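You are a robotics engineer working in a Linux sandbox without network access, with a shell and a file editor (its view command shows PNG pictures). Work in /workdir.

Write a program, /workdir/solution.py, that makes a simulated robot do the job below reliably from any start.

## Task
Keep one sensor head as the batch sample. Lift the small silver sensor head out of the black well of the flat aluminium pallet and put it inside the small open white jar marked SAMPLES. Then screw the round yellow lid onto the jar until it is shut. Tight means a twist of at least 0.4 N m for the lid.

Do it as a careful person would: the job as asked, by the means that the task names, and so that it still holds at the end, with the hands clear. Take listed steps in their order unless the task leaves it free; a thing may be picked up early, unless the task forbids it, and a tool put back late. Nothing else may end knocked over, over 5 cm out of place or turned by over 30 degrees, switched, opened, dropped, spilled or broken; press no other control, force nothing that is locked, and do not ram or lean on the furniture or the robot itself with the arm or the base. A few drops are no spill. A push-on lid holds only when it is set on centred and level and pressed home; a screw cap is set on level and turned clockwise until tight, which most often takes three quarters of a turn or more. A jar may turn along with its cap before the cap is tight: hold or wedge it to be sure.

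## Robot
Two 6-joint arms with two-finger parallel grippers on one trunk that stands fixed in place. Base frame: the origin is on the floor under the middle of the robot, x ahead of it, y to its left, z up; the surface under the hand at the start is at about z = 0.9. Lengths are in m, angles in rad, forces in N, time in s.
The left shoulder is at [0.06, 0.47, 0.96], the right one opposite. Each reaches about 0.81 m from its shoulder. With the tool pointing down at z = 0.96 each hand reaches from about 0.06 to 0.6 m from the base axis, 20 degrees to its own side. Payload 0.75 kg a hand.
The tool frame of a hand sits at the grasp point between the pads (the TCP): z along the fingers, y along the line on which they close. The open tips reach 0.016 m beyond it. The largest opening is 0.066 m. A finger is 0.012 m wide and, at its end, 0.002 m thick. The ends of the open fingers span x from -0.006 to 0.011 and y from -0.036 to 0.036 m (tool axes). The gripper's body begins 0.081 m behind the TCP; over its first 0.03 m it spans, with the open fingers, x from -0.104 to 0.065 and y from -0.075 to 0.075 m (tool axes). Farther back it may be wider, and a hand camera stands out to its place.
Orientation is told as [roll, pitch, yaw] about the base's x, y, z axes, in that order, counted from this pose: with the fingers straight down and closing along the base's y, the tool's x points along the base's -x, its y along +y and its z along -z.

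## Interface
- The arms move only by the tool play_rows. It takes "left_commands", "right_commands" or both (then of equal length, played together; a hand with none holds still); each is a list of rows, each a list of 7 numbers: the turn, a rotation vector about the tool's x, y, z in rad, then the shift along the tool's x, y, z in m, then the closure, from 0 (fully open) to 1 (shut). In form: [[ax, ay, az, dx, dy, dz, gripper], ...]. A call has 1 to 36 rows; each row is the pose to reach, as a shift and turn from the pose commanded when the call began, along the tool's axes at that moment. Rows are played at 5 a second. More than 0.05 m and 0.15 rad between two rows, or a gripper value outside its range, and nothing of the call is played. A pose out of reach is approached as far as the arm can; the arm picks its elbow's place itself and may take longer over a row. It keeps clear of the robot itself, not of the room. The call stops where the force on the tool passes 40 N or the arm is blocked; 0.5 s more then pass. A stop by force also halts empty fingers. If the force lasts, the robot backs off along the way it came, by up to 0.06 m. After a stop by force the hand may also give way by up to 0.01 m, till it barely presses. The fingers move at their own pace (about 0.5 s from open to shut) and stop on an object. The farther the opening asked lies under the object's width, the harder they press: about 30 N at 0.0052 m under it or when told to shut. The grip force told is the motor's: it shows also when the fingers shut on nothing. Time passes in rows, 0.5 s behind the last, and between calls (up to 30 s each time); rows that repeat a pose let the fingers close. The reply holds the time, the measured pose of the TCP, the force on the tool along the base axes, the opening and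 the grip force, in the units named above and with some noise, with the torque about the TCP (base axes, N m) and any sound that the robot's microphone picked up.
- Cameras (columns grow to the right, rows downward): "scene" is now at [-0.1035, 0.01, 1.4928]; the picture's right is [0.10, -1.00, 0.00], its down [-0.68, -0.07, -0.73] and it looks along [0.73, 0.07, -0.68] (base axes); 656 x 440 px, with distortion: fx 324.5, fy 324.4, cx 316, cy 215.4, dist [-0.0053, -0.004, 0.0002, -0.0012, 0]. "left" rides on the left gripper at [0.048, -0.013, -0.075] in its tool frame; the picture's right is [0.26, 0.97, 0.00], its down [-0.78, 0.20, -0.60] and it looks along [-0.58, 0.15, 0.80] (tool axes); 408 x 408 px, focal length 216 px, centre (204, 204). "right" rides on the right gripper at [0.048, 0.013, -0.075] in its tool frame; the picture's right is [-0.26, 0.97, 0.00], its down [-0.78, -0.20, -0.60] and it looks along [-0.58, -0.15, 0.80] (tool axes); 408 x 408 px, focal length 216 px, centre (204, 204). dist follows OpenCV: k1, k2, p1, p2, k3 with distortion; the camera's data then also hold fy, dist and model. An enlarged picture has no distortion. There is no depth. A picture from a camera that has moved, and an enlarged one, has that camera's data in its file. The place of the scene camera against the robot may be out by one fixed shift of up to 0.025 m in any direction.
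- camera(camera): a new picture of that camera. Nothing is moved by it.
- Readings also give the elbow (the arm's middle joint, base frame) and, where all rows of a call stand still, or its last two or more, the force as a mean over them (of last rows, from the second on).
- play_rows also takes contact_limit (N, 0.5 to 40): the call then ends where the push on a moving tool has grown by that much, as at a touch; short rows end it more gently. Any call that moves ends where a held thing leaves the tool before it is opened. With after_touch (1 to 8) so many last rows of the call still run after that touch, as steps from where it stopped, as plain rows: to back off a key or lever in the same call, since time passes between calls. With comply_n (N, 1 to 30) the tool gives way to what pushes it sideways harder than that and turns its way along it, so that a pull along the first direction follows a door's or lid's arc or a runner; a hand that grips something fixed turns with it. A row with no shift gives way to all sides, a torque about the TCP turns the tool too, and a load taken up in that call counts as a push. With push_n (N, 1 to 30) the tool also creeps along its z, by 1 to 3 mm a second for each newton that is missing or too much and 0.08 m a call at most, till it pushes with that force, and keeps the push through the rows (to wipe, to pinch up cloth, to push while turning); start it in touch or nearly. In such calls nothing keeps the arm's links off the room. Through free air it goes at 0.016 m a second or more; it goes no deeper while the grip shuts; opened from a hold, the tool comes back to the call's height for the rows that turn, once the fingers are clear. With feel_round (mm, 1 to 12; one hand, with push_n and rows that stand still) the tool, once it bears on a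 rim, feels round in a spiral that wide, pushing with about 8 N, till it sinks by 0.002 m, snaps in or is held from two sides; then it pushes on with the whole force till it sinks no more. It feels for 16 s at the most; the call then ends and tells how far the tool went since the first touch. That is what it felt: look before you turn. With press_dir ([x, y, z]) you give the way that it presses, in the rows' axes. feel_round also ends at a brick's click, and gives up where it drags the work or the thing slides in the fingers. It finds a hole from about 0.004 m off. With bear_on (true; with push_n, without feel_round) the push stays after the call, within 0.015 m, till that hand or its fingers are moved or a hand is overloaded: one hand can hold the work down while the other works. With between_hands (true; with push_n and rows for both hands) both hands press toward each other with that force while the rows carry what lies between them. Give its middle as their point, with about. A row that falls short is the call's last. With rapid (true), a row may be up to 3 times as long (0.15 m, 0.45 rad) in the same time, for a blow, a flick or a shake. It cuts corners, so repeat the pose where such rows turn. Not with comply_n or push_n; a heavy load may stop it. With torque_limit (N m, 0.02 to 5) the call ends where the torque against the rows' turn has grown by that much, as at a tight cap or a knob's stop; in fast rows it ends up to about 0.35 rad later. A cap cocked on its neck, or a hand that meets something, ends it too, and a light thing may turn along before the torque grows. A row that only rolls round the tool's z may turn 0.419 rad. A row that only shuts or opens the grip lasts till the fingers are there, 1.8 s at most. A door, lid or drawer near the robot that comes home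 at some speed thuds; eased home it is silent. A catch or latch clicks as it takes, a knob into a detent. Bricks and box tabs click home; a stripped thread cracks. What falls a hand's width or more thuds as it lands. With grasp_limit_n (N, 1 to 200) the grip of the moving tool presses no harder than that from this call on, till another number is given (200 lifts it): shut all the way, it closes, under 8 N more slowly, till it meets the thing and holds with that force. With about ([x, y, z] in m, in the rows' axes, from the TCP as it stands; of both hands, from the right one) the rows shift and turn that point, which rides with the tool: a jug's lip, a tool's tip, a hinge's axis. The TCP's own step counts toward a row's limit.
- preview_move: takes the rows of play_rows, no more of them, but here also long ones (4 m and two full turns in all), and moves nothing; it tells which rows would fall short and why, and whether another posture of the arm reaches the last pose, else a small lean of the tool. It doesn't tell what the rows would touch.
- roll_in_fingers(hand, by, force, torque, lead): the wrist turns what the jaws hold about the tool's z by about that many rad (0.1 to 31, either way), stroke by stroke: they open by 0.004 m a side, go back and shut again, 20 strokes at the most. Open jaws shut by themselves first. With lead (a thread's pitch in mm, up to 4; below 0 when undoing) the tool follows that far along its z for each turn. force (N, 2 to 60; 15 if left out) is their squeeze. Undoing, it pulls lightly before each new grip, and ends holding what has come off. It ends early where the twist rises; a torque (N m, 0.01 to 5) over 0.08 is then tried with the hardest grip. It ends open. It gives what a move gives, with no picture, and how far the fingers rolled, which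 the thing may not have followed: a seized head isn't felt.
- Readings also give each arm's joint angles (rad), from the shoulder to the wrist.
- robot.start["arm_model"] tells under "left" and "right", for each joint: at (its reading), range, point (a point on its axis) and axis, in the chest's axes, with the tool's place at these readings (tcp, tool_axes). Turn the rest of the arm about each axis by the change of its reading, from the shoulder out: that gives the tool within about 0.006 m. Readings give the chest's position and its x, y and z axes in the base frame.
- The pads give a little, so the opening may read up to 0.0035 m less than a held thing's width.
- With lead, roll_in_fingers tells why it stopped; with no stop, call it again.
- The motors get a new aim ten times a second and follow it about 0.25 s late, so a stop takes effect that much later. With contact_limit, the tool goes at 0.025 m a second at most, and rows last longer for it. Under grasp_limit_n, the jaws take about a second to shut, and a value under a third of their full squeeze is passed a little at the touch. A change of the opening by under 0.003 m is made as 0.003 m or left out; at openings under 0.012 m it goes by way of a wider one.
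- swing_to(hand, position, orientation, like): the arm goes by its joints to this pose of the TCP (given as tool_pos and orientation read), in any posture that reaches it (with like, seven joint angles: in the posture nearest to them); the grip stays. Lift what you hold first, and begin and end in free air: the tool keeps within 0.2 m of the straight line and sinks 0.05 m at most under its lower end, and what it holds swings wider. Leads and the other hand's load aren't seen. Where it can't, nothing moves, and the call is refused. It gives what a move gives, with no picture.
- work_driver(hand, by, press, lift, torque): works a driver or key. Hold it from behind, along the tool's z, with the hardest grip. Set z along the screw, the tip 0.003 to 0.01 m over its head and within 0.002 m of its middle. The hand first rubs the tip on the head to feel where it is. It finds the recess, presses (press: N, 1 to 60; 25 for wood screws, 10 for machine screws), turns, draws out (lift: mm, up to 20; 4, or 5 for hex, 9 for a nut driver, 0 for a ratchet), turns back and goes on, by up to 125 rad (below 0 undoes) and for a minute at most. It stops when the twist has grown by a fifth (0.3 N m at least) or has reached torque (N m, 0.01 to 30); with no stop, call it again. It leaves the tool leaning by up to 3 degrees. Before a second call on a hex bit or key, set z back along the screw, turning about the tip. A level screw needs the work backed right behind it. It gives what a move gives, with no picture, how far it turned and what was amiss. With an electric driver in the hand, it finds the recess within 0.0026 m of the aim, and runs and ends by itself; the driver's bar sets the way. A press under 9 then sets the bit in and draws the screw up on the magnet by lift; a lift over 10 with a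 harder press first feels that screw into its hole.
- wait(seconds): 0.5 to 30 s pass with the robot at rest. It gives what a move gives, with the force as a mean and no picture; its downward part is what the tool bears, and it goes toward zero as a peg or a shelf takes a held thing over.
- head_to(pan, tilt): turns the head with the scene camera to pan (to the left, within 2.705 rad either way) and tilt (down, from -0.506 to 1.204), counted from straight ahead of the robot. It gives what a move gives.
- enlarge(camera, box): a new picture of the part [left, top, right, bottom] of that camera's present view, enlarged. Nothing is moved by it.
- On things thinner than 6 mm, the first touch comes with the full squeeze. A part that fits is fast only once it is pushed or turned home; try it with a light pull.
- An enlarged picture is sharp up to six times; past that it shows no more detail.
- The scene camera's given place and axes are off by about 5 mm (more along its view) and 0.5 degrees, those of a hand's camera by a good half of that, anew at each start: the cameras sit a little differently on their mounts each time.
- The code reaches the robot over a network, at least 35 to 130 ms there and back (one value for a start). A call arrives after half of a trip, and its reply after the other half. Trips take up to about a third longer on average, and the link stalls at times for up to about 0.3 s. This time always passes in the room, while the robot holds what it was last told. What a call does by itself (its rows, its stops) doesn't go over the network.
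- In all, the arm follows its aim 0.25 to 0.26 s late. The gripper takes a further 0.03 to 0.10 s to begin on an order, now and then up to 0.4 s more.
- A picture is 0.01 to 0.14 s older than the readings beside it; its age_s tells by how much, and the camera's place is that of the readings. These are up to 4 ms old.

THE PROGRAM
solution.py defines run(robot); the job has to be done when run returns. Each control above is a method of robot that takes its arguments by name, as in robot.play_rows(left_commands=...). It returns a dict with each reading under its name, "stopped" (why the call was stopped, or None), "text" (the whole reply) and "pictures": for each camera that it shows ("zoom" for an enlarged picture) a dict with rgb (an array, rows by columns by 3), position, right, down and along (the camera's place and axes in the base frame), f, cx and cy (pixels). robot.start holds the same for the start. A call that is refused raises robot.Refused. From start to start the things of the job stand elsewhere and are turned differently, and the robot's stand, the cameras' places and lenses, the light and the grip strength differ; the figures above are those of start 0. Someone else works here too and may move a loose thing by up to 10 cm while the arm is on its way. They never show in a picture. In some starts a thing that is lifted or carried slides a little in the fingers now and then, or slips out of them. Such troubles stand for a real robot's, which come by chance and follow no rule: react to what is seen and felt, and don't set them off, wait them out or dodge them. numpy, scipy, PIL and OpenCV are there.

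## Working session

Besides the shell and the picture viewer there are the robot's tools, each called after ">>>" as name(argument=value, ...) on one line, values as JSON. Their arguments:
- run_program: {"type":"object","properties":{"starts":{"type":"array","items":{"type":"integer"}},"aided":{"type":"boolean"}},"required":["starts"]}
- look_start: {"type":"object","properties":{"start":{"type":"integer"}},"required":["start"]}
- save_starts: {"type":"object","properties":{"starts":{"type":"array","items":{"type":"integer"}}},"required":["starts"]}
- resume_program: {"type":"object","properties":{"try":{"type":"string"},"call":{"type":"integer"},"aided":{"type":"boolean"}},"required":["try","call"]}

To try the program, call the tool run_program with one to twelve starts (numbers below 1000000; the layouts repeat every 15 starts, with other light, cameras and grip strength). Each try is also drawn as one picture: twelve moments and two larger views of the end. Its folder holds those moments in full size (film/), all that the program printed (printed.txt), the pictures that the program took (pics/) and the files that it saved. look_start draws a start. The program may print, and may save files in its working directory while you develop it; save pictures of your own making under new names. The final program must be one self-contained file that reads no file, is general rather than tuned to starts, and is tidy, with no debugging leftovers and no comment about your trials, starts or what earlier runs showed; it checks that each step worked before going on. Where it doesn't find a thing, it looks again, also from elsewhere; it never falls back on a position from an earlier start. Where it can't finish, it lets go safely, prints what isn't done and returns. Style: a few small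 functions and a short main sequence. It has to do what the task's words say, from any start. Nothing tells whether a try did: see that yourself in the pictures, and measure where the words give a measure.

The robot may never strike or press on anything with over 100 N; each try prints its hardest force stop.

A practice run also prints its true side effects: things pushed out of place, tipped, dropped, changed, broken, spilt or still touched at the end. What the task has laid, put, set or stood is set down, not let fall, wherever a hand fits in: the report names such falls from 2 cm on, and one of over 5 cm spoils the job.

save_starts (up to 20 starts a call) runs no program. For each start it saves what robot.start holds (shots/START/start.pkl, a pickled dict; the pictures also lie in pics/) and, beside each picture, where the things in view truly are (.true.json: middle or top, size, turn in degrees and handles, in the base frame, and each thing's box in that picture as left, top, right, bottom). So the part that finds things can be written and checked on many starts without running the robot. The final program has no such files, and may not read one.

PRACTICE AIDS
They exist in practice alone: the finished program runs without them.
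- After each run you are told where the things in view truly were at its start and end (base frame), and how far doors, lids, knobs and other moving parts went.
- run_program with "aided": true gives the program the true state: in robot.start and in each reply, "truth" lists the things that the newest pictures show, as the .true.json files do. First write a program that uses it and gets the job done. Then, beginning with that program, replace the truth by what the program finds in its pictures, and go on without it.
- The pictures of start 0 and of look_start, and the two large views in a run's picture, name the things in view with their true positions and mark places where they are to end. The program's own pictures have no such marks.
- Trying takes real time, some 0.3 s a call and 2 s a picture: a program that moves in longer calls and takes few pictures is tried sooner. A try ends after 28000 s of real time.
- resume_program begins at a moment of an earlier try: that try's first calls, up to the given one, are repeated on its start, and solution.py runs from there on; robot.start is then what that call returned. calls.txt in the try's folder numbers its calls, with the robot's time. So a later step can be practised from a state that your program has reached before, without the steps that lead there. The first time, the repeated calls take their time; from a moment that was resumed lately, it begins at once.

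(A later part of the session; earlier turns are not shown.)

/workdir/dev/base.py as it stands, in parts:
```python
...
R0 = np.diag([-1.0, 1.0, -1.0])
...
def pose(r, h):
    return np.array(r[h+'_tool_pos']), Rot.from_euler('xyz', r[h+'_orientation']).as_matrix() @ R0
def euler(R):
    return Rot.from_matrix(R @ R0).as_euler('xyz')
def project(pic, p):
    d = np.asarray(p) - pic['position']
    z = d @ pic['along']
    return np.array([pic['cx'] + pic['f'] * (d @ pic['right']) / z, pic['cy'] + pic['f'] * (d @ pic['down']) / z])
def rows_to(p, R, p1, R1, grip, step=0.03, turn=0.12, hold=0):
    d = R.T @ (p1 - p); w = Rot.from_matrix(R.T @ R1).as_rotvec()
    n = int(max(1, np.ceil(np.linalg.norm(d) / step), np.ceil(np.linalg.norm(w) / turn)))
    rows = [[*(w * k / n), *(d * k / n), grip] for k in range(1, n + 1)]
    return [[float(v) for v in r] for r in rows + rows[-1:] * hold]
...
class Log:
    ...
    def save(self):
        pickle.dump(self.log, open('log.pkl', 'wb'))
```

```bash
cd /workdir; cat >> dev/base.py <<'EOF'
def rot(v): return Rot.from_rotvec(v).as_matrix()
def attitude(yaw, lean=0.0):
    """tool -x points to azimuth yaw; lean>0 tips the fingers toward tool +x (small camera on top)"""
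    return rot([0, 0, yaw]) @ R0 @ rot([0, lean, 0])
class Hand:
    def __init__(self, robot, name):
        self.robot, self.name, self.grip = robot, name, 0.0
        self.r = robot.start
        self.cp, self.cR = pose(self.r, name)
    @property
    def p(self): return pose(self.r, self.name)[0]
    @property
    def R(self): return pose(self.r, self.name)[1]
    def __getitem__(self, k): return self.r[self.name + '_' + k]
    def show(self, tag=''):
        print(f"{tag} {self.name} t={self.r['t']} p={self.p} dz={1000*(self.p-self.cp).round(4)} ori={self['orientation']} F={self['force']} M={self['moment']} w={self['width']} g={self['grasp_force']} q={self['joint angles']} stop={self.r['stopped']}")
    def move(self, p=None, R=None, grip=None, step=0.03, turn=0.12, hold=1, **kw):
        p = self.cp if p is None else np.array(p, float); R = self.cR if R is None else R
        if grip is not None: self.grip = grip
        rows = rows_to(self.cp, self.cR, p, R, self.grip, step, turn, hold)
        assert len(rows) <= 36, len(rows)
        self.r = self.robot.play_rows(**{self.name + '_commands': rows}, **kw)
        if self.r['stopped']:
            self.cp, self.cR = self.p, self.R
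        else:
            self.cp, self.cR = p, R
    def settle(self, p, R, n=3, tol=0.0007, z=True):
        for _ in range(n):
            e = np.array(p) - self.p; w = Rot.from_matrix(R @ self.R.T).as_rotvec()
            if not z: e[2] = 0
            if np.abs(e[:2]).max() < tol and abs(e[2]) < 0.002 and np.abs(w).max() < 0.012: break
            self.move(self.cp + e, rot(w) @ self.cR, hold=0)
    def swing(self, p, R, **kw):
        self.r = self.robot.swing_to(hand=self.name, position=[float(v) for v in p], orientation=[float(v) for v in euler(R)], **kw)
        self.cp, self.cR = np.array(p, float), R
    def snap(self):
        return self.robot.camera(camera=self.name)['pictures'][self.name]
    def zoom(self, uv, half):
        u, v = np.clip(uv, half, 408 - half)
        return self.robot.enlarge(camera=self.name, box=[int(u - half), int(v - half), int(u - half) + 2 * half, int(v - half) + 2 * half])['pictures']['zoom']
def truth(r):
    return {t['name']: t for t in r['truth']} if isinstance(r['truth'], list) else r['truth']
EOF
cat dev/base.py > solution.py; cat >> solution.py <<'EOF'
def run(robot):
    robot = Log(robot)
    L, Rr = Hand(robot, 'left'), Hand(robot, 'right')
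    data = []
    L.swing([0.28, 0.36, 1.13], R0); Rr.swing([0.28, -0.38, 1.13], R0)
    robot.head_to(pan=0, tilt=0.85)
    r = robot.camera(camera='scene'); sc = r['pictures']['scene']
    print(type(r['truth']), str(r['truth'])[:200])
    T = truth(r)
    data.append(('scene', sc, T))
    for y in (0.15, -0.15):
        u, v = project(sc, (0.42, y, 0.91))
        data.append(('scenezoom', robot.enlarge(camera='scene', box=[int(u-120), int(v-80), int(u+120), int(v+80)])['pictures']['zoom'], T))
    lid, jar, head = (np.array(T[n]['centre']) for n in ('lid', 'sample jar', 'sensor head'))
    def shots(H, tag, pt, half):
        H.show(tag)
        pic = H.snap(); data.append((tag + '_full', pic, H.p, H.R, H['width']))
        data.append((tag, H.zoom(project(pic, pt), half), H.p, H.R, H['width']))
        return pic
    R = attitude(0)
    for dz in (0.10, 0.055):
        p = lid + [0, 0, dz]; L.move(p, R); L.settle(p, R)
        pic = shots(L, 'lid', lid, 64)
    for s in (-1, 1):
        data.append(('tipL', L.zoom(project(pic, L.p + L.R @ [0.003, s * 0.034, 0.012]), 34), L.p, L.R, L['width']))
    L.move(L.cp + [0, 0, 0.08])
    lean = 0.0 if np.hypot(jar[0] - 0.06, jar[1] - 0.47) < 0.57 else -0.25
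    R = attitude(0) if lean == 0 else attitude(-1.1, lean)
    for dz in (0.11, 0.07):
        p = jar + [0, 0, dz]; L.move(p, R); L.settle(p, R)
        shots(L, 'jarL', jar + [0, 0, 0.012], 64)
    L.move(L.cp + [0, 0, 0.08]); L.swing([0.28, 0.36, 1.13], R0)
    R = attitude(-np.pi / 2, 0.5)
    Rr.swing(head + [0, 0, 0.15], R); Rr.show('swing')
    for dz in (0.08, 0.04):
        p = head + [0, 0, dz]; Rr.move(p, R, grip=0.5); Rr.settle(p, R)
        pic = shots(Rr, 'head', head, 44)
    Rr.move(Rr.cp + [0, 0, 0.1])
    az = np.arctan2(jar[1] + 0.47, jar[0] - 0.06)
    R = attitude(az + np.pi + 0.45, 0.55)
    for dz in (0.11, 0.06):
        p = jar + [0, 0, dz]; Rr.move(p, R, grip=0.0 if dz > 0.1 else 0.8); Rr.settle(p, R)
        pic = shots(Rr, 'jarR', jar + [0, 0, 0.012], 64)
        if dz > 0.1:
            for s in (-1, 1):
                data.append(('tipR', Rr.zoom(project(pic, Rr.p + Rr.R @ [0.003, s * 0.034, 0.012]), 34), Rr.p, Rr.R, Rr['width']))
    pickle.dump(data, open('data.pkl', 'wb')); robot.save()
EOF
```

```text
(no output)
```

>>> run_program(starts=[0], aided=true)

```text
start 0: the program ran to its end; ended at 45 s after 59 calls; force stops 0; side effects: none; picture: runs/005_start0/film.png
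truly, at the start (base frame, m): sensor head middle [0.47, -0.09, 0.921], turned -90.0 degrees; sample jar middle [0.406, 0.063, 0.924], turned -39.0 degrees; lid middle [0.41, 0.15, 0.906], turned -90.0 degrees; conveyor pallet middle [0.47, -0.09, 0.912], turned -90.0 degrees; red emergency stop button middle [0.548, 0.295, 0.965], slid to 0.0 (shut 0.0, open 0.006); main switch middle [0.607, 0.285, 0.954], turned to 90.0 degrees (shut 0.0, open 90.0); blue reset button middle [0.553, 0.375, 0.95], slid to -0.0 (shut 0.0, open 0.003); conveyor switch middle [0.607, 0.345, 0.954], turned to 0.0 degrees (shut 0.0, open 70.0); black camera button middle [0.553, 0.425, 0.95], slid to -0.0 (shut 0.0, open 0.003); top right drawer middle [0.427, -0.018, 0.748], slid to 0.0 (shut 0.0, open 0.36); transfer switch middle [0.607, 0.405, 0.954], turned to 0.0 degrees (shut 0.0, open 70.0); cure time dial middle [0.72, 0.13, 1.019], turned to 0.0 degrees (shut 0.0, open 110.0); white gauge button middle [0.553, 0.475, 0.95], slid to -0.0 (shut 0.0, open 0.003)
truly, at the end (base frame, m): sample jar middle [0.476, 0.088, 0.924], turned -38.0 degrees; lid middle [0.41, 0.15, 0.906], turned -90.0 degrees; conveyor pallet middle [0.47, -0.09, 0.912], turned -90.0 degrees; top right drawer middle [0.427, -0.018, 0.748], slid to 0.0 (shut 0.0, open 0.36); red emergency stop button middle [0.548, 0.295, 0.965], slid to 0.0 (shut 0.0, open 0.006); main switch middle [0.607, 0.285, 0.954], turned to 90.0 degrees (shut 0.0, open 90.0); curing drawer middle [0.71, 0.085, 0.927], slid to 0.0 (shut 0.0, open 0.115); purple start button middle [0.72, 0.04, 1.015], slid to -0.0 (shut 0.0, open 0.003); blue reset button middle [0.553, 0.375, 0.95], slid to -0.0 (shut 0.0, open 0.003);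 cure time dial middle [0.72, 0.13, 1.019], turned to 0.0 degrees (shut 0.0, open 110.0); black camera button middle [0.553, 0.425, 0.95], slid to -0.0 (shut 0.0, open 0.003); white gauge button middle [0.553, 0.475, 0.95], slid to -0.0 (shut 0.0, open 0.003); conveyor switch middle [0.607, 0.345, 0.954], turned to 0.0 degrees (shut 0.0, open 70.0); transfer switch middle [0.607, 0.405, 0.954], turned to 0.0 degrees (shut 0.0, open 70.0); glue dose dial middle [0.607, 0.465, 0.954], turned to 55.0 degrees (shut 0.0, open 110.0); middle right drawer middle [0.42, -0.018, 0.583], slid to 0.0 (shut 0.0, open 0.36)
truly, parts that move: red emergency stop button slides from 0 (shut) to 6 (open) mm: 0 at the start, 0 to 0 on the way, 0 at the end; main switch turns from 0 (shut) to 90 (open) degrees: 90 at the start, 90 to 90 on the way, 90 at the end; blue reset button slides from 0 (shut) to 3 (open) mm: -0 at the start, -0 to -0 on the way, -0 at the end; conveyor switch turns from 0 (shut) to 70 (open) degrees: 0 at the start, 0 to 0 on the way, 0 at the end; black camera button slides from 0 (shut) to 3 (open) mm: -0 at the start, -0 to -0 on the way, -0 at the end; top right drawer slides from 0 (shut) to 360 (open) mm: 0 at the start, 0 to 0 on the way, 0 at the end; transfer switch turns from 0 (shut) to 70 (open) degrees: 0 at the start, 0 to 0 on the way, 0 at the end; cure time dial turns from 0 (shut) to 110 (open) degrees: 0 at the start, 0 to 0 on the way, 0 at the end
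<class 'list'> [{'name': 'sensor head', 'centre': [0.47, -0.09, 0.921], 'size': [0.021, 0.013, 0.01], 'yaw': -90.0, 'tilt': 0, 'foot_top_z': [0.916, 0.926]}, {'name': 'sample jar', 'centre': [0.406, 0.063, 0.924], '
lid left t=10.4 p=[0.4111 0.149  1.005 ] dz=[-0.2  1.8 -7.6] ori=[0.002, -0.004, -0.002] F=[3.4, -3.4, 4.3] M=[-0.02, 0.13, 0.03] w=0.066 g=0.0 q=[0.742, 0.415, 0.0, 1.173, -0.002, 1.552, 0.74] stop=None
lid left t=14.3 p=[0.4103 0.1496 0.9575] dz=[ -1.9  -0.6 -10.4] ori=[0.002, 0.002, -0.002] F=[5.2, -5.7, 3.6] M=[0.26, 0.39, 0.03] w=0.066 g=0.1 q=[0.74, 0.431, 0.0, 1.309, 0.0, 1.405, 0.738] stop=None
jarL left t=18.3 p=[0.4063 0.0625 1.0328] dz=[ 0.1  0.6 -7.2] ori=[0.005, 0.005, 0.0] F=[-17.4, 20.4, -9.3] M=[-0.26, -0.39, 0.05] w=0.066 g=0.1 q=[0.866, 0.789, 0.0, 0.431, 0.002, 1.93, 0.866] stop=None
jarL left t=22.2 p=[0.4056 0.0638 0.9949] dz=[  1.5  -0.7 -23.7] ori=[-0.002, -0.002, -0.002] F=[20.3, -21.5, 8.4] M=[0.45, 0.22, 0.04] w=0.066 g=0.1 q=[0.866, 0.684, 0.0, 0.756, 0.0, 1.702, 0.864] stop=None
swing right t=28.1 p=[ 0.4704 -0.093   1.0624] dz=[ 0.4 -3.  -8.6] ori=[-0.014, 0.481, -1.573] F=[-8.0, -6.3, -1.2] M=[-0.33, 0.23, 0.18] w=0.066 g=0.0 q=[0.604, 0.545, 0.0, 0.845, 0.401, 1.482, 2.19] stop=None
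head right t=31.1 p=[ 0.4697 -0.0893  0.9999] dz=[  2.2  -0.9 -28.1] ori=[-0.001, 0.503, -1.569] F=[11.0, 6.8, -2.6] M=[0.04, 0.0, -0.05] w=0.033 g=0.2 q=[0.607, 0.513, 0.0, 1.114, 0.431, 1.241, 2.091] stop=None
head right t=35.3 p=[ 0.4692 -0.0904  0.9569] dz=[ -4.1  -1.9 -18.1] ori=[-0.012, 0.496, -1.579] F=[-11.0, -6.4, -2.9] M=[-0.18, 0.27, 0.11] w=0.033 g=0.1 q=[0.606, 0.538, 0.0, 1.216, 0.452, 1.136, 2.04] stop=None
jarR right t=41.7 p=[0.4065 0.0636 1.0339] dz=[  1.4  -0.8 -10.6] ori=[-0.002, 0.552, -1.698] F=[-9.5, -12.5, -4.4] M=[0.21, -0.33, -0.09] w=0.066 g=0.1 q=[0.911, 0.775, 0.0, 0.555, 0.279, 1.333, 2.609] stop=None
jarR right t=45.1 p=[0.4057 0.0634 0.9846] dz=[  0.2  -1.1 -37.5] ori=[-0.002, 0.552, -1.695] F=[5.8, 7.8, -5.0] M=[-0.28, 0.12, 0.02] w=0.0127 g=0.1 q=[0.911, 0.724, 0.0, 0.813, 0.302, 1.134, 2.541] stop=None
```

```bash
cd /workdir; cat > dev/dsheet.py <<'EOF'
import sys, pickle, numpy as np
from PIL import Image, ImageDraw
def tile(ims, labels, cols, w, out='/workdir/pics/s.png'):
    ims=[Image.fromarray(np.asarray(i)) for i in ims]
    ims=[i.resize((w,int(i.height*w/i.width)), Image.LANCZOS) if i.width!=w else i.copy() for i in ims]
    H=max(i.height for i in ims); rows=(len(ims)+cols-1)//cols
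    S=Image.new('RGB',(w*cols,H*rows))
    for k,i in enumerate(ims):
        ImageDraw.Draw(i).text((3,3),str(labels[k]),fill=(255,0,255))
        S.paste(i,((k%cols)*w,(k//cols)*H))
    S.save(out)
if __name__=='__main__':
    d=pickle.load(open(sys.argv[1]+'/data.pkl','rb'))
    d=[x for x in d if (len(sys.argv)<5 and not x[0].startswith('scene')) or x[0] in sys.argv[4:]]
    tile([x[1]['rgb'] for x in d],[x[0] for x in d],int(sys.argv[2]),int(sys.argv[3]))
EOF
python3 dev/dsheet.py runs/005_start0 5 300
```

```text
(no output)
```

View /workdir/pics/s.png

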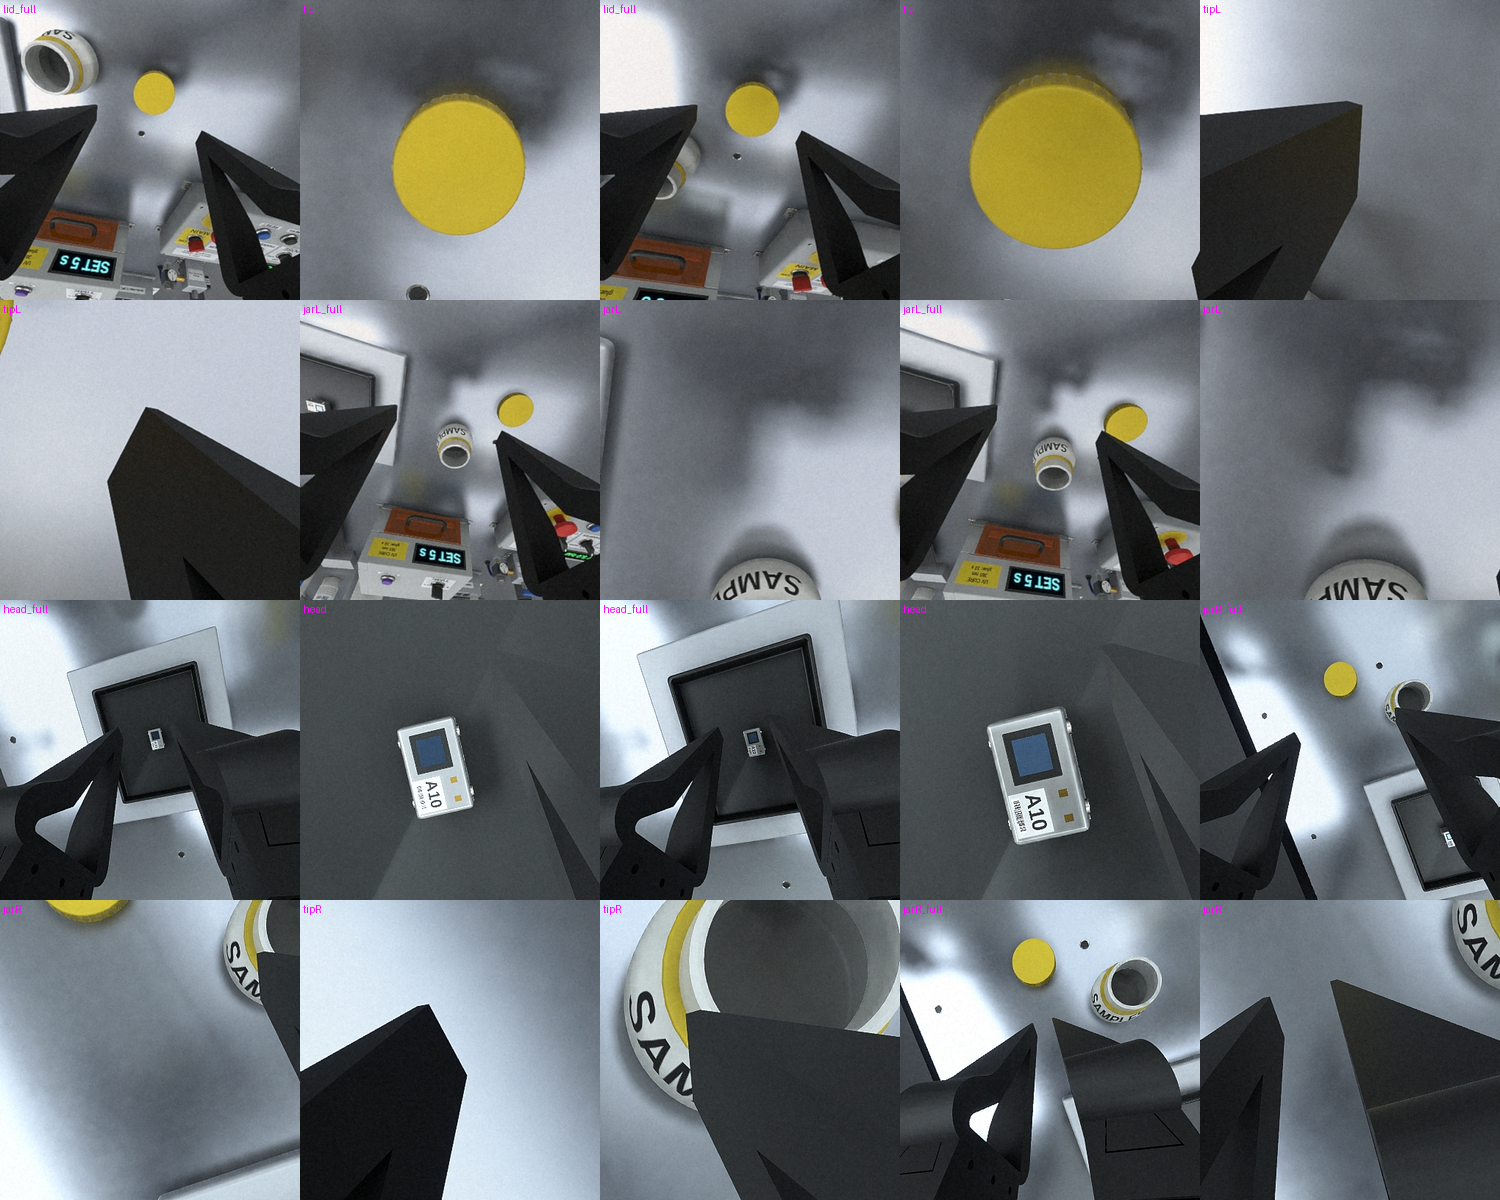

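```bash
cd /workdir; cat dev/base.py > solution.py; cat >> solution.py <<'EOF'
def run(robot):
    robot = Log(robot)
    L, Rr = Hand(robot, 'left'), Hand(robot, 'right')
    data = []
    L.swing([0.28, 0.36, 1.13], R0); Rr.swing([0.28, -0.38, 1.13], R0)
    robot.head_to(pan=0, tilt=0.85)
    r = robot.camera(camera='scene'); sc = r['pictures']['scene']
    T = truth(r)
    data.append(('scene', sc, dict(T)))
    for y in (0.15, -0.15):
        u, v = project(sc, (0.42, y, 0.91))
        data.append(('scenezoom', robot.enlarge(camera='scene', box=[int(u-120), int(v-80), int(u+120), int(v+80)])['pictures']['zoom'], dict(T)))
    at = lambda n: np.array(T[n]['centre'])
    def shots(H, tag, name, up, half):
        r = robot.camera(camera=H.name); T.update(truth(r)); pic = r['pictures'][H.name]
        data.append((tag + '_full', pic, H.p, H.R, H['width'], dict(T)))
        data.append((tag, H.zoom(project(pic, at(name) + [0, 0, up]), half), H.p, H.R, H['width'], dict(T)))
        return pic
    def tips(H, pic, tag):
        for s in (-1, 1):
            data.append((tag, H.zoom(project(pic, H.p + H.R @ [0.0, s * 0.034, 0.014]), 34), H.p, H.R, H['width'], s))
    R = attitude(0)
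    for dz in (0.10, 0.055):
        p = at('lid') + [0, 0, dz]; L.move(p, R, step=0.03 if dz > 0.09 else 0.008)
        pic = shots(L, 'lid', 'lid', 0, 64)
    tips(L, pic, 'tipL')
    L.move(L.cp + [0, 0, 0.09])
    jar = at('sample jar')
    lean = 0.0 if np.hypot(jar[0] - 0.06, jar[1] - 0.47) < 0.57 else -0.25
    R = attitude(0) if lean == 0 else attitude(-1.1, lean)
    for dz in (0.11, 0.07):
        p = at('sample jar') + [0, 0, dz]; L.move(p, R, step=0.03 if dz > 0.09 else 0.008)
        shots(L, 'jarL', 'sample jar', 0.012, 72)
    L.move(L.cp + [0, 0, 0.08]); L.swing([0.28, 0.36, 1.13], R0)
    R = attitude(-np.pi / 2, 0.5)
    Rr.swing(at('sensor head') + [0, 0, 0.15], R)
    for dz in (0.08, 0.04):
        p = at('sensor head') + [0, 0, dz]; Rr.move(p, R, grip=0.5, step=0.008)
        pic = shots(Rr, 'head', 'sensor head', 0, 44)
    Rr.move(Rr.cp + [0, 0, 0.1])
    jar = at('sample jar')
    az = np.arctan2(jar[1] + 0.47, jar[0] - 0.06)
    R = attitude(az + np.pi + 0.45, 0.55)
    for dz in (0.11, 0.06):
        p = at('sample jar') + [0, 0, dz]; Rr.move(p, R, grip=0.0 if dz > 0.1 else 0.8, step=0.03 if dz > 0.09 else 0.008)
        pic = shots(Rr, 'jarR', 'sample jar', 0.012, 72)
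        if dz > 0.1: tips(Rr, pic, 'tipR')
    pickle.dump(data, open('data.pkl', 'wb')); robot.save()
EOF
```

```text
(no output)
```

>>> run_program(starts=[1,2,4,6,9,11,13,14], aided=true)

```text
start 1: the program ran to its end; ended at 33 s after 39 calls; force stops 0; side effects: none; picture: runs/006_start1/film.png
truly, at the start (base frame, m): sensor head middle [0.47, -0.14, 0.921], turned -90.0 degrees; sample jar middle [0.379, 0.007, 0.924], turned 18.0 degrees; lid middle [0.41, 0.1, 0.906], turned -90.0 degrees; red emergency stop button middle [0.548, 0.245, 0.965], slid to 0.0 (shut 0.0, open 0.006); conveyor pallet middle [0.47, -0.14, 0.912], turned -90.0 degrees; main switch middle [0.607, 0.235, 0.954], turned to 90.0 degrees (shut 0.0, open 90.0); blue reset button middle [0.553, 0.325, 0.95], slid to -0.0 (shut 0.0, open 0.003); conveyor switch middle [0.607, 0.295, 0.954], turned to 0.0 degrees (shut 0.0, open 70.0); black camera button middle [0.553, 0.375, 0.95], slid to -0.0 (shut 0.0, open 0.003); top right drawer middle [0.427, -0.068, 0.748], slid to 0.0 (shut 0.0, open 0.36)
truly, at the end (base frame, m): sensor head middle [0.47, -0.14, 0.921], turned -90.0 degrees; sample jar middle [0.379, 0.007, 0.924], turned 18.0 degrees; lid middle [0.41, 0.1, 0.906], turned -90.0 degrees; conveyor pallet middle [0.47, -0.14, 0.912], turned -90.0 degrees; top right drawer middle [0.427, -0.068, 0.748], slid to 0.0 (shut 0.0, open 0.36); red emergency stop button middle [0.548, 0.245, 0.965], slid to 0.0 (shut 0.0, open 0.006); black camera button middle [0.553, 0.375, 0.95], slid to -0.0 (shut 0.0, open 0.003); blue reset button middle [0.553, 0.325, 0.95], slid to -0.0 (shut 0.0, open 0.003); main switch middle [0.607, 0.235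, 0.954], turned to 90.0 degrees (shut 0.0, open 90.0); white gauge button middle [0.553, 0.425, 0.95], slid to -0.0 (shut 0.0, open 0.003); curing drawer middle [0.71, 0.035, 0.927], slid to 0.0 (shut 0.0, open 0.115); purple start button middle [0.72, -0.01, 1.015], slid to -0.0 (shut 0.0, open 0.003); cure time dial middle [0.72, 0.08, 1.019], turned to 0.0 degrees (shut 0.0, open 110.0); transfer switch middle [0.607, 0.355, 0.954], turned to 0.0 degrees (shut 0.0, open 70.0); glue dose dial middle [0.607, 0.415, 0.954], turned to 55.0 degrees (shut 0.0, open 110.0); conveyor switch middle [0.607, 0.295, 0.954], turned to 0.0 degrees (shut 0.0, open 70.0)
truly, parts that move: red emergency stop button slides from 0 (shut) to 6 (open) mm: 0 at the start, 0 to 0 on the way, 0 at the end; main switch turns from 0 (shut) to 90 (open) degrees: 90 at the start, 90 to 90 on the way, 90 at the end; blue reset button slides from 0 (shut) to 3 (open) mm: -0 at the start, -0 to -0 on the way, -0 at the end; conveyor switch turns from 0 (shut) to 70 (open) degrees: 0 at the start, 0 to 0 on the way, 0 at the end; black camera button slides from 0 (shut) to 3 (open) mm: -0 at the start, -0 to -0 on the way, -0 at the end; top right drawer slides from 0 (shut) to 360 (open) mm: 0 at the start, 0 to 0 on the way, 0 at the end; white gauge button slides from 0 (shut) to 3 (open) mm: -0 at the start, -0 to -0 on the way, -0 at the end; transfer switch turns from 0 (shut) to 70 (open) degrees: 0 at the start, 0 to 0 on the way, 0 at the end

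start 2: the program ran to its end; ended at 30 s after 39 calls; force stops 0; side effects: sample jar is still touched; picture: runs/006_start2/film.png
truly, at the start (base frame, m): sensor head middle [0.47, -0.04, 0.921], turned -90.0 degrees; sample jar middle [0.321, 0.133, 0.924], turned -148.0 degrees; lid middle [0.41, 0.2, 0.906], turned -90.0 degrees; red emergency stop button middle [0.548, 0.345, 0.965], slid to 0.0 (shut 0.0, open 0.006); blue reset button middle [0.553, 0.425, 0.95], slid to -0.0 (shut 0.0, open 0.003); main switch middle [0.607, 0.335, 0.954], turned to 90.0 degrees (shut 0.0, open 90.0); black camera button middle [0.553, 0.475, 0.95], slid to -0.0 (shut 0.0, open 0.003); conveyor switch middle [0.607, 0.395, 0.954], turned to 0.0 degrees (shut 0.0, open 70.0); transfer switch middle [0.607, 0.455, 0.954], turned to 0.0 degrees (shut 0.0, open 70.0); white gauge button middle [0.553, 0.525, 0.95], slid to -0.0 (shut 0.0, open 0.003); glue dose dial middle [0.607, 0.515, 0.954], turned to 55.0 degrees (shut 0.0, open 110.0); conveyor pallet middle [0.47, -0.04, 0.912], turned -90.0 degrees
truly, at the end (base frame, m): sensor head middle [0.47, -0.04, 0.921], turned -90.0 degrees; sample jar middle [0.321, 0.133, 0.924], turned -147.0 degrees; lid middle [0.41, 0.2, 0.906], turned -90.0 degrees; conveyor pallet middle [0.47, -0.04, 0.912], turned -90.0 degrees; top right drawer middle [0.427, 0.032, 0.748], slid to 0.0 (shut 0.0, open 0.36); red emergency stop button middle [0.548, 0.345, 0.965], slid to 0.0 (shut 0.0, open 0.006); blue reset button middle [0.553, 0.425, 0.95], slid to -0.0 (shut 0.0, open 0.003); main switch middle [0.607, 0.335, 0.954], turned to 90.0 degrees (shut 0.0, open 90.0); black camera button middle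 [0.553, 0.475, 0.95], slid to -0.0 (shut 0.0, open 0.003); curing drawer middle [0.71, 0.135, 0.927], slid to 0.0 (shut 0.0, open 0.115); conveyor switch middle [0.607, 0.395, 0.954], turned to 0.0 degrees (shut 0.0, open 70.0); transfer switch middle [0.607, 0.455, 0.954], turned to 0.0 degrees (shut 0.0, open 70.0); cure time dial middle [0.72, 0.18, 1.019], turned to 0.0 degrees (shut 0.0, open 110.0); middle right drawer middle [0.42, 0.032, 0.583], slid to 0.0 (shut 0.0, open 0.36); glue dose dial middle [0.607, 0.515, 0.954], turned to 55.0 degrees (shut 0.0, open 110.0)
truly, parts that move: red emergency stop button slides from 0 (shut) to 6 (open) mm: 0 at the start, 0 to 0 on the way, 0 at the end; blue reset button slides from 0 (shut) to 3 (open) mm: -0 at the start, -0 to -0 on the way, -0 at the end; main switch turns from 0 (shut) to 90 (open) degrees: 90 at the start, 90 to 90 on the way, 90 at the end; black camera button slides from 0 (shut) to 3 (open) mm: -0 at the start, -0 to -0 on the way, -0 at the end; conveyor switch turns from 0 (shut) to 70 (open) degrees: 0 at the start, 0 to 0 on the way, 0 at the end; transfer switch turns from 0 (shut) to 70 (open) degrees: 0 at the start, 0 to 0 on the way, 0 at the end; white gauge button slides from 0 (shut) to 3 (open) mm: -0 at the start, -0 to -0 on the way, -0 at the end; glue dose dial turns from 0 (shut) to 110 (open) degrees: 55 at the start, 55 to 55 on the way, 55 at the end

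start 4: the program ran to its end; ended at 32 s after 39 calls; force stops 0; side effects: none; picture: runs/006_start4/film.png
truly, at the start (base frame, m): sensor head middle [0.52, -0.14, 0.921], turned -90.0 degrees; sample jar middle [0.389, 0.06, 0.924], turned -154.0 degrees; lid middle [0.46, 0.1, 0.906], turned -90.0 degrees; conveyor pallet middle [0.52, -0.14, 0.912], turned -90.0 degrees; red emergency stop button middle [0.598, 0.245, 0.965], slid to 0.0 (shut 0.0, open 0.006); blue reset button middle [0.603, 0.325, 0.95], slid to -0.0 (shut 0.0, open 0.003); main switch middle [0.657, 0.235, 0.954], turned to 90.0 degrees (shut 0.0, open 90.0); black camera button middle [0.603, 0.375, 0.95], slid to -0.0 (shut 0.0, open 0.003); conveyor switch middle [0.657, 0.295, 0.954], turned to 0.0 degrees (shut 0.0, open 70.0); white gauge button middle [0.603, 0.425, 0.95], slid to -0.0 (shut 0.0, open 0.003); transfer switch middle [0.657, 0.355, 0.954], turned to 0.0 degrees (shut 0.0, open 70.0); top right drawer middle [0.477, -0.068, 0.748], slid to 0.0 (shut 0.0, open 0.36)
truly, at the end (base frame, m): sensor head middle [0.52, -0.14, 0.921], turned -90.0 degrees; sample jar middle [0.389, 0.06, 0.924], turned -154.0 degrees; lid middle [0.46, 0.1, 0.906], turned -90.0 degrees; conveyor pallet middle [0.52, -0.14, 0.912], turned -90.0 degrees; top right drawer middle [0.477, -0.068, 0.748], slid to 0.0 (shut 0.0, open 0.36); red emergency stop button middle [0.598, 0.245, 0.965], slid to 0.0 (shut 0.0, open 0.006); main switch middle [0.657, 0.235, 0.954], turned to 90.0 degrees (shut 0.0, open 90.0); blue reset button middle [0.603, 0.325, 0.95], slid to -0.0 (shut 0.0, open 0.003); conveyor switch middle [0.657, 0.295, 0.954], turned to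 0.0 degrees (shut 0.0, open 70.0); black camera button middle [0.603, 0.375, 0.95], slid to -0.0 (shut 0.0, open 0.003); curing drawer middle [0.76, 0.035, 0.927], slid to 0.0 (shut 0.0, open 0.115); white gauge button middle [0.603, 0.425, 0.95], slid to -0.0 (shut 0.0, open 0.003); cure time dial middle [0.77, 0.08, 1.019], turned to 0.0 degrees (shut 0.0, open 110.0); green glue button middle [0.603, 0.475, 0.95], slid to -0.0 (shut 0.0, open 0.003); transfer switch middle [0.657, 0.355, 0.954], turned to 0.0 degrees (shut 0.0, open 70.0); middle right drawer middle [0.47, -0.068, 0.583], slid to 0.0 (shut 0.0, open 0.36)
truly, parts that move: red emergency stop button slides from 0 (shut) to 6 (open) mm: 0 at the start, 0 to 0 on the way, 0 at the end; blue reset button slides from 0 (shut) to 3 (open) mm: -0 at the start, -0 to -0 on the way, -0 at the end; main switch turns from 0 (shut) to 90 (open) degrees: 90 at the start, 90 to 90 on the way, 90 at the end; black camera button slides from 0 (shut) to 3 (open) mm: -0 at the start, -0 to -0 on the way, -0 at the end; conveyor switch turns from 0 (shut) to 70 (open) degrees: 0 at the start, 0 to 0 on the way, 0 at the end; white gauge button slides from 0 (shut) to 3 (open) mm: -0 at the start, -0 to -0 on the way, -0 at the end; transfer switch turns from 0 (shut) to 70 (open) degrees: 0 at the start, 0 to 0 on the way, 0 at the end; top right drawer slides from 0 (shut) to 360 (open) mm: 0 at the start, 0 to 0 on the way, 0 at the end

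start 6: the program ran to its end; ended at 31 s after 39 calls; force stops 0; side effects: none; picture: runs/006_start6/film.png
truly, at the start (base frame, m): sensor head middle [0.47, -0.19, 0.921], turned -90.0 degrees; sample jar middle [0.322, -0.095, 0.924], turned 30.0 degrees; lid middle [0.41, 0.05, 0.906], turned -90.0 degrees; conveyor pallet middle [0.47, -0.19, 0.912], turned -90.0 degrees; red emergency stop button middle [0.548, 0.195, 0.965], slid to 0.0 (shut 0.0, open 0.006); blue reset button middle [0.553, 0.275, 0.95], slid to -0.0 (shut 0.0, open 0.003); main switch middle [0.607, 0.185, 0.954], turned to 90.0 degrees (shut 0.0, open 90.0); conveyor switch middle [0.607, 0.245, 0.954], turned to 0.0 degrees (shut 0.0, open 70.0); black camera button middle [0.553, 0.325, 0.95], slid to -0.0 (shut 0.0, open 0.003); top right drawer middle [0.427, -0.118, 0.748], slid to 0.0 (shut 0.0, open 0.36); transfer switch middle [0.607, 0.305, 0.954], turned to 0.0 degrees (shut 0.0, open 70.0); white gauge button middle [0.553, 0.375, 0.95], slid to -0.0 (shut 0.0, open 0.003); cure time dial middle [0.72, 0.03, 1.019], turned to 0.0 degrees (shut 0.0, open 110.0)
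truly, at the end (base frame, m): sample jar middle [0.322, -0.095, 0.924], turned 30.0 degrees; conveyor pallet middle [0.47, -0.19, 0.912], turned -90.0 degrees; lid middle [0.41, 0.05, 0.906], turned -90.0 degrees; top right drawer middle [0.427, -0.118, 0.748], slid to 0.0 (shut 0.0, open 0.36); white gauge button middle [0.553, 0.375, 0.95], slid to -0.0 (shut 0.0, open 0.003); black camera button middle [0.553, 0.325, 0.95], slid to -0.0 (shut 0.0, open 0.003); green glue button middle [0.553, 0.425, 0.95], slid to -0.0 (shut 0.0, open 0.003); blue reset button middle [0.553, 0.275, 0.95], slid to -0.0 (shut 0.0, open 0.003); red emergency stop button middle [0.548, 0.195, 0.965], slid to 0.0 (shut 0.0, open 0.006); glue dose dial middle [0.607, 0.365, 0.954], turned to 55.0 degrees (shut 0.0, open 110.0); transfer switch middle [0.607, 0.305, 0.954], turned to 0.0 degrees (shut 0.0, open 70.0); shuttle switch middle [0.607, 0.425, 0.954], turned to 0.0 degrees (shut 0.0, open 70.0); conveyor switch middle [0.607, 0.245, 0.954], turned to 0.0 degrees (shut 0.0, open 70.0); purple start button middle [0.72, -0.06, 1.015], slid to -0.0 (shut 0.0, open 0.003); curing drawer middle [0.71, -0.015, 0.927], slid to 0.0 (shut 0.0, open 0.115); main switch middle [0.607, 0.185, 0.954], turned to 90.0 degrees (shut 0.0, open 90.0)
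truly, parts that move: red emergency stop button slides from 0 (shut) to 6 (open) mm: 0 at the start, 0 to 0 on the way, 0 at the end; blue reset button slides from 0 (shut) to 3 (open) mm: -0 at the start, -0 to -0 on the way, -0 at the end; main switch turns from 0 (shut) to 90 (open) degrees: 90 at the start, 90 to 90 on the way, 90 at the end; conveyor switch turns from 0 (shut) to 70 (open) degrees: 0 at the start, 0 to 0 on the way, 0 at the end; black camera button slides from 0 (shut) to 3 (open) mm: -0 at the start, -0 to -0 on the way, -0 at the end; top right drawer slides from 0 (shut) to 360 (open) mm: 0 at the start, 0 to 0 on the way, 0 at the end; transfer switch turns from 0 (shut) to 70 (open) degrees: 0 at the start, 0 to 0 on the way, 0 at the end; white gauge button slides from 0 (shut) to 3 (open) mm: -0 at the start, -0 to -0 on the way, -0 at the end

start 9: the program ran to its end; ended at 32 s after 39 calls; force stops 0; side effects: none; picture: runs/006_start9/film.png
truly, at the start (base frame, m): sensor head middle [0.47, -0.19, 0.921], turned -90.0 degrees; sample jar middle [0.317, -0.012, 0.924], turned -71.0 degrees; lid middle [0.41, 0.05, 0.906], turned -90.0 degrees; conveyor pallet middle [0.47, -0.19, 0.912], turned -90.0 degrees; red emergency stop button middle [0.548, 0.195, 0.965], slid to 0.0 (shut 0.0, open 0.006); main switch middle [0.607, 0.185, 0.954], turned to 90.0 degrees (shut 0.0, open 90.0); blue reset button middle [0.553, 0.275, 0.95], slid to -0.0 (shut 0.0, open 0.003); conveyor switch middle [0.607, 0.245, 0.954], turned to 0.0 degrees (shut 0.0, open 70.0); black camera button middle [0.553, 0.325, 0.95], slid to -0.0 (shut 0.0, open 0.003); top right drawer middle [0.427, -0.118, 0.748], slid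 to 0.0 (shut 0.0, open 0.36)
truly, at the end (base frame, m): sensor head middle [0.47, -0.19, 0.921], turned -90.0 degrees; sample jar middle [0.317, -0.012, 0.924], turned -71.0 degrees; lid middle [0.41, 0.05, 0.906], turned -90.0 degrees; conveyor pallet middle [0.47, -0.19, 0.912], turned -90.0 degrees; top right drawer middle [0.427, -0.118, 0.748], slid to 0.0 (shut 0.0, open 0.36); red emergency stop button middle [0.548, 0.195, 0.965], slid to 0.0 (shut 0.0, open 0.006); white gauge button middle [0.553, 0.375, 0.95], slid to -0.0 (shut 0.0, open 0.003); black camera button middle [0.553, 0.325, 0.95], slid to -0.0 (shut 0.0, open 0.003); green glue button middle [0.553, 0.425, 0.95], slid to -0.0 (shut 0.0, open 0.003); blue reset button middle [0.553, 0.275, 0.95], slid to -0.0 (shut 0.0, open 0.003); main switch middle [0.607, 0.185, 0.954], turned to 90.0 degrees (shut 0.0, open 90.0); glue dose dial middle [0.607, 0.365, 0.954], turned to 55.0 degrees (shut 0.0, open 110.0); transfer switch middle [0.607, 0.305, 0.954], turned to 0.0 degrees (shut 0.0, open 70.0); shuttle switch middle [0.607, 0.425, 0.954], turned to 0.0 degrees (shut 0.0, open 70.0); conveyor switch middle [0.607, 0.245, 0.954], turned to 0.0 degrees (shut 0.0, open 70.0); curing drawer middle [0.71, -0.015, 0.927], slid to 0.0 (shut 0.0, open 0.115)
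truly, parts that move: red emergency stop button slides from 0 (shut) to 6 (open) mm: 0 at the start, 0 to 0 on the way, 0 at the end; main switch turns from 0 (shut) to 90 (open) degrees: 90 at the start, 90 to 90 on the way, 90 at the end; blue reset button slides from 0 (shut) to 3 (open) mm: -0 at the start, -0 to -0 on the way, -0 at the end; conveyor switch turns from 0 (shut) to 70 (open) degrees: 0 at the start, 0 to 0 on the way, 0 at the end; black camera button slides from 0 (shut) to 3 (open) mm: -0 at the start, -0 to -0 on the way, -0 at the end; top right drawer slides from 0 (shut) to 360 (open) mm: 0 at the start, 0 to 0 on the way, 0 at the end; white gauge button slides from 0 (shut) to 3 (open) mm: -0 at the start, -0 to -0 on the way, -0 at the end; green glue button slides from 0 (shut) to 3 (open) mm: -0 at the start, -0 to -0 on the way, -0 at the end

start 11: the program ran to its end; ended at 32 s after 39 calls; force stops 0; side effects: none; picture: runs/006_start11/film.png
truly, at the start (base frame, m): sensor head middle [0.47, -0.09, 0.921], turned -90.0 degrees; sample jar middle [0.354, 0.079, 0.924], turned -126.0 degrees; lid middle [0.41, 0.15, 0.906], turned -90.0 degrees; conveyor pallet middle [0.47, -0.09, 0.912], turned -90.0 degrees; red emergency stop button middle [0.548, 0.295, 0.965], slid to 0.0 (shut 0.0, open 0.006); top right drawer middle [0.427, -0.018, 0.748], slid to 0.0 (shut 0.0, open 0.36); main switch middle [0.607, 0.285, 0.954], turned to 90.0 degrees (shut 0.0, open 90.0)
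truly, at the end (base frame, m): sample jar middle [0.354, 0.079, 0.924], turned -126.0 degrees; lid middle [0.41, 0.15, 0.906], turned -90.0 degrees; conveyor pallet middle [0.47, -0.09, 0.912], turned -90.0 degrees; top right drawer middle [0.427, -0.018, 0.748], slid to 0.0 (shut 0.0, open 0.36); red emergency stop button middle [0.548, 0.295, 0.965], slid to 0.0 (shut 0.0, open 0.006); blue reset button middle [0.553, 0.375, 0.95], slid to -0.0 (shut 0.0, open 0.003); main switch middle [0.607, 0.285, 0.954], turned to 90.0 degrees (shut 0.0, open 90.0); black camera button middle [0.553, 0.425, 0.95], slid to -0.0 (shut 0.0, open 0.003); white gauge button middle [0.553, 0.475, 0.95], slid to -0.0 (shut 0.0, open 0.003); curing drawer middle [0.71, 0.085, 0.927], slid to 0.0 (shut 0.0, open 0.115); purple start button middle [0.72, 0.04, 1.015], slid to -0.0 (shut 0.0, open 0.003); conveyor switch middle [0.607, 0.345, 0.954], turned to 0.0 degrees (shut 0.0, open 70.0); cure time dial middle [0.72, 0.13, 1.019], turned to 0.0 degrees (shut 0.0, open 110.0); transfer switch middle [0.607, 0.405, 0.954], turned to 0.0 degrees (shut 0.0, open 70.0); glue dose dial middle [0.607, 0.465, 0.954], turned to 55.0 degrees (shut 0.0, open 110.0); shuttle switch middle [0.607, 0.525, 0.954], turned to 0.0 degrees (shut 0.0, open 70.0)
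truly, parts that move: red emergency stop button slides from 0 (shut) to 6 (open) mm: 0 at the start, 0 to 0 on the way, 0 at the end; top right drawer slides from 0 (shut) to 360 (open) mm: 0 at the start, 0 to 0 on the way, 0 at the end; main switch turns from 0 (shut) to 90 (open) degrees: 90 at the start, 90 to 90 on the way, 90 at the end; black camera button slides from 0 (shut) to 3 (open) mm: -0 at the start, -0 to -0 on the way, -0 at the end; white gauge button slides from 0 (shut) to 3 (open) mm: -0 at the start, -0 to -0 on the way, -0 at the end; green glue button slides from 0 (shut) to 3 (open) mm: -0 at the start, -0 to -0 on the way, -0 at the end; conveyor switch turns from 0 (shut) to 70 (open) degrees: 0 at the start, 0 to 0 on the way, 0 at the end; transfer switch turns from 0 (shut) to 70 (open) degrees: 0 at the start, 0 to 0 on the way, 0 at the end

start 13: the program ran to its end; ended at 31 s after 39 calls; force stops 0; side effects: none; picture: runs/006_start13/film.png
truly, at the start (base frame, m): sensor head middle [0.47, -0.14, 0.921], turned -90.0 degrees; sample jar middle [0.335, -0.028, 0.924], turned 22.0 degrees; lid middle [0.41, 0.1, 0.906], turned -90.0 degrees; conveyor pallet middle [0.47, -0.14, 0.912], turned -90.0 degrees; red emergency stop button middle [0.548, 0.245, 0.965], slid to 0.0 (shut 0.0, open 0.006); main switch middle [0.607, 0.235, 0.954], turned to 90.0 degrees (shut 0.0, open 90.0); blue reset button middle [0.553, 0.325, 0.95], slid to -0.0 (shut 0.0, open 0.003); top right drawer middle [0.427, -0.068, 0.748], slid to 0.0 (shut 0.0, open 0.36); conveyor switch middle [0.607, 0.295, 0.954], turned to 0.0 degrees (shut 0.0, open 70.0); black camera button middle [0.553, 0.375, 0.95], slid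 to -0.0 (shut 0.0, open 0.003)
truly, at the end (base frame, m): sample jar middle [0.335, -0.028, 0.924], turned 22.0 degrees; lid middle [0.41, 0.1, 0.906], turned -90.0 degrees; conveyor pallet middle [0.47, -0.14, 0.912], turned -90.0 degrees; top right drawer middle [0.427, -0.068, 0.748], slid to 0.0 (shut 0.0, open 0.36); black camera button middle [0.553, 0.375, 0.95], slid to -0.0 (shut 0.0, open 0.003); blue reset button middle [0.553, 0.325, 0.95], slid to -0.0 (shut 0.0, open 0.003); red emergency stop button middle [0.548, 0.245, 0.965], slid to 0.0 (shut 0.0, open 0.006); white gauge button middle [0.553, 0.425, 0.95], slid to -0.0 (shut 0.0, open 0.003); green glue button middle [0.553, 0.475, 0.95], slid to -0.0 (shut 0.0, open 0.003); transfer switch middle [0.607, 0.355, 0.954], turned to 0.0 degrees (shut 0.0, open 70.0); glue dose dial middle [0.607, 0.415, 0.954], turned to 55.0 degrees (shut 0.0, open 110.0); conveyor switch middle [0.607, 0.295, 0.954], turned to 0.0 degrees (shut 0.0, open 70.0); main switch middle [0.607, 0.235, 0.954], turned to 90.0 degrees (shut 0.0, open 90.0); curing drawer middle [0.71, 0.035, 0.927], slid to 0.0 (shut 0.0, open 0.115); purple start button middle [0.72, -0.01, 1.015], slid to -0.0 (shut 0.0, open 0.003); shuttle switch middle [0.607, 0.475, 0.954], turned to 0.0 degrees (shut 0.0, open 70.0)
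truly, parts that move: red emergency stop button slides from 0 (shut) to 6 (open) mm: 0 at the start, 0 to 0 on the way, 0 at the end; main switch turns from 0 (shut) to 90 (open) degrees: 90 at the start, 90 to 90 on the way, 90 at the end; blue reset button slides from 0 (shut) to 3 (open) mm: -0 at the start, -0 to -0 on the way, -0 at the end; top right drawer slides from 0 (shut) to 360 (open) mm: 0 at the start, 0 to 0 on the way, 0 at the end; conveyor switch turns from 0 (shut) to 70 (open) degrees: 0 at the start, 0 to 0 on the way, 0 at the end; black camera button slides from 0 (shut) to 3 (open) mm: -0 at the start, -0 to -0 on the way, -0 at the end; white gauge button slides from 0 (shut) to 3 (open) mm: -0 at the start, -0 to -0 on the way, -0 at the end; green glue button slides from 0 (shut) to 3 (open) mm: -0 at the start, -0 to -0 on the way, -0 at the end

start 14: the program ran to its end; ended at 33 s after 39 calls; force stops 0; side effects: none; picture: runs/006_start14/film.png
truly, at the start (base frame, m): sensor head middle [0.47, -0.09, 0.921], turned -90.0 degrees; sample jar middle [0.334, 0.128, 0.924], turned -108.0 degrees; lid middle [0.41, 0.15, 0.906], turned -90.0 degrees; red emergency stop button middle [0.548, 0.295, 0.965], slid to 0.0 (shut 0.0, open 0.006); blue reset button middle [0.553, 0.375, 0.95], slid to -0.0 (shut 0.0, open 0.003); black camera button middle [0.553, 0.425, 0.95], slid to -0.0 (shut 0.0, open 0.003); main switch middle [0.607, 0.285, 0.954], turned to 90.0 degrees (shut 0.0, open 90.0); conveyor switch middle [0.607, 0.345, 0.954], turned to 0.0 degrees (shut 0.0, open 70.0); white gauge button middle [0.553, 0.475, 0.95], slid to -0.0 (shut 0.0, open 0.003); transfer switch middle [0.607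, 0.405, 0.954], turned to 0.0 degrees (shut 0.0, open 70.0); glue dose dial middle [0.607, 0.465, 0.954], turned to 55.0 degrees (shut 0.0, open 110.0); green glue button middle [0.553, 0.525, 0.95], slid to -0.0 (shut 0.0, open 0.003); shuttle switch middle [0.607, 0.525, 0.954], turned to 0.0 degrees (shut 0.0, open 70.0); cure time dial middle [0.72, 0.13, 1.019], turned to 0.0 degrees (shut 0.0, open 110.0); conveyor pallet middle [0.47, -0.09, 0.912], turned -90.0 degrees
truly, at the end (base frame, m): sensor head middle [0.485, -0.064, 0.921], turned -94.0 degrees; sample jar middle [0.334, 0.128, 0.924], turned -108.0 degrees; lid middle [0.41, 0.15, 0.906], turned -90.0 degrees; conveyor pallet middle [0.47, -0.09, 0.912], turned -90.0 degrees; top right drawer middle [0.427, -0.018, 0.748], slid to 0.0 (shut 0.0, open 0.36); red emergency stop button middle [0.548, 0.295, 0.965], slid to 0.0 (shut 0.0, open 0.006); main switch middle [0.607, 0.285, 0.954], turned to 90.0 degrees (shut 0.0, open 90.0); blue reset button middle [0.553, 0.375, 0.95], slid to -0.0 (shut 0.0, open 0.003); black camera button middle [0.553, 0.425, 0.95], slid to -0.0 (shut 0.0, open 0.003); white gauge button middle [0.553, 0.475, 0.95], slid to -0.0 (shut 0.0, open 0.003); conveyor switch middle [0.607, 0.345, 0.954], turned to 0.0 degrees (shut 0.0, open 70.0); curing drawer middle [0.71, 0.085, 0.927], slid to 0.0 (shut 0.0, open 0.115); transfer switch middle [0.607, 0.405, 0.954], turned to 0.0 degrees (shut 0.0, open 70.0); cure time dial middle [0.72, 0.13, 1.019], turned to 0.0 degrees (shut 0.0, open 110.0); purple start button middle [0.72, 0.04, 1.015], slid to -0.0 (shut 0.0, open 0.003); glue dose dial middle [0.607, 0.465, 0.954], turned to 55.0 degrees (shut 0.0, open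 110.0)
truly, parts that move: red emergency stop button slides from 0 (shut) to 6 (open) mm: 0 at the start, 0 to 0 on the way, 0 at the end; blue reset button slides from 0 (shut) to 3 (open) mm: -0 at the start, -0 to -0 on the way, -0 at the end; black camera button slides from 0 (shut) to 3 (open) mm: -0 at the start, -0 to -0 on the way, -0 at the end; main switch turns from 0 (shut) to 90 (open) degrees: 90 at the start, 90 to 90 on the way, 90 at the end; conveyor switch turns from 0 (shut) to 70 (open) degrees: 0 at the start, 0 to 0 on the way, 0 at the end; white gauge button slides from 0 (shut) to 3 (open) mm: -0 at the start, -0 to -0 on the way, -0 at the end; transfer switch turns from 0 (shut) to 70 (open) degrees: 0 at the start, 0 to 0 on the way, 0 at the end; glue dose dial turns from 0 (shut) to 110 (open) degrees: 55 at the start, 55 to 55 on the way, 55 at the end
```

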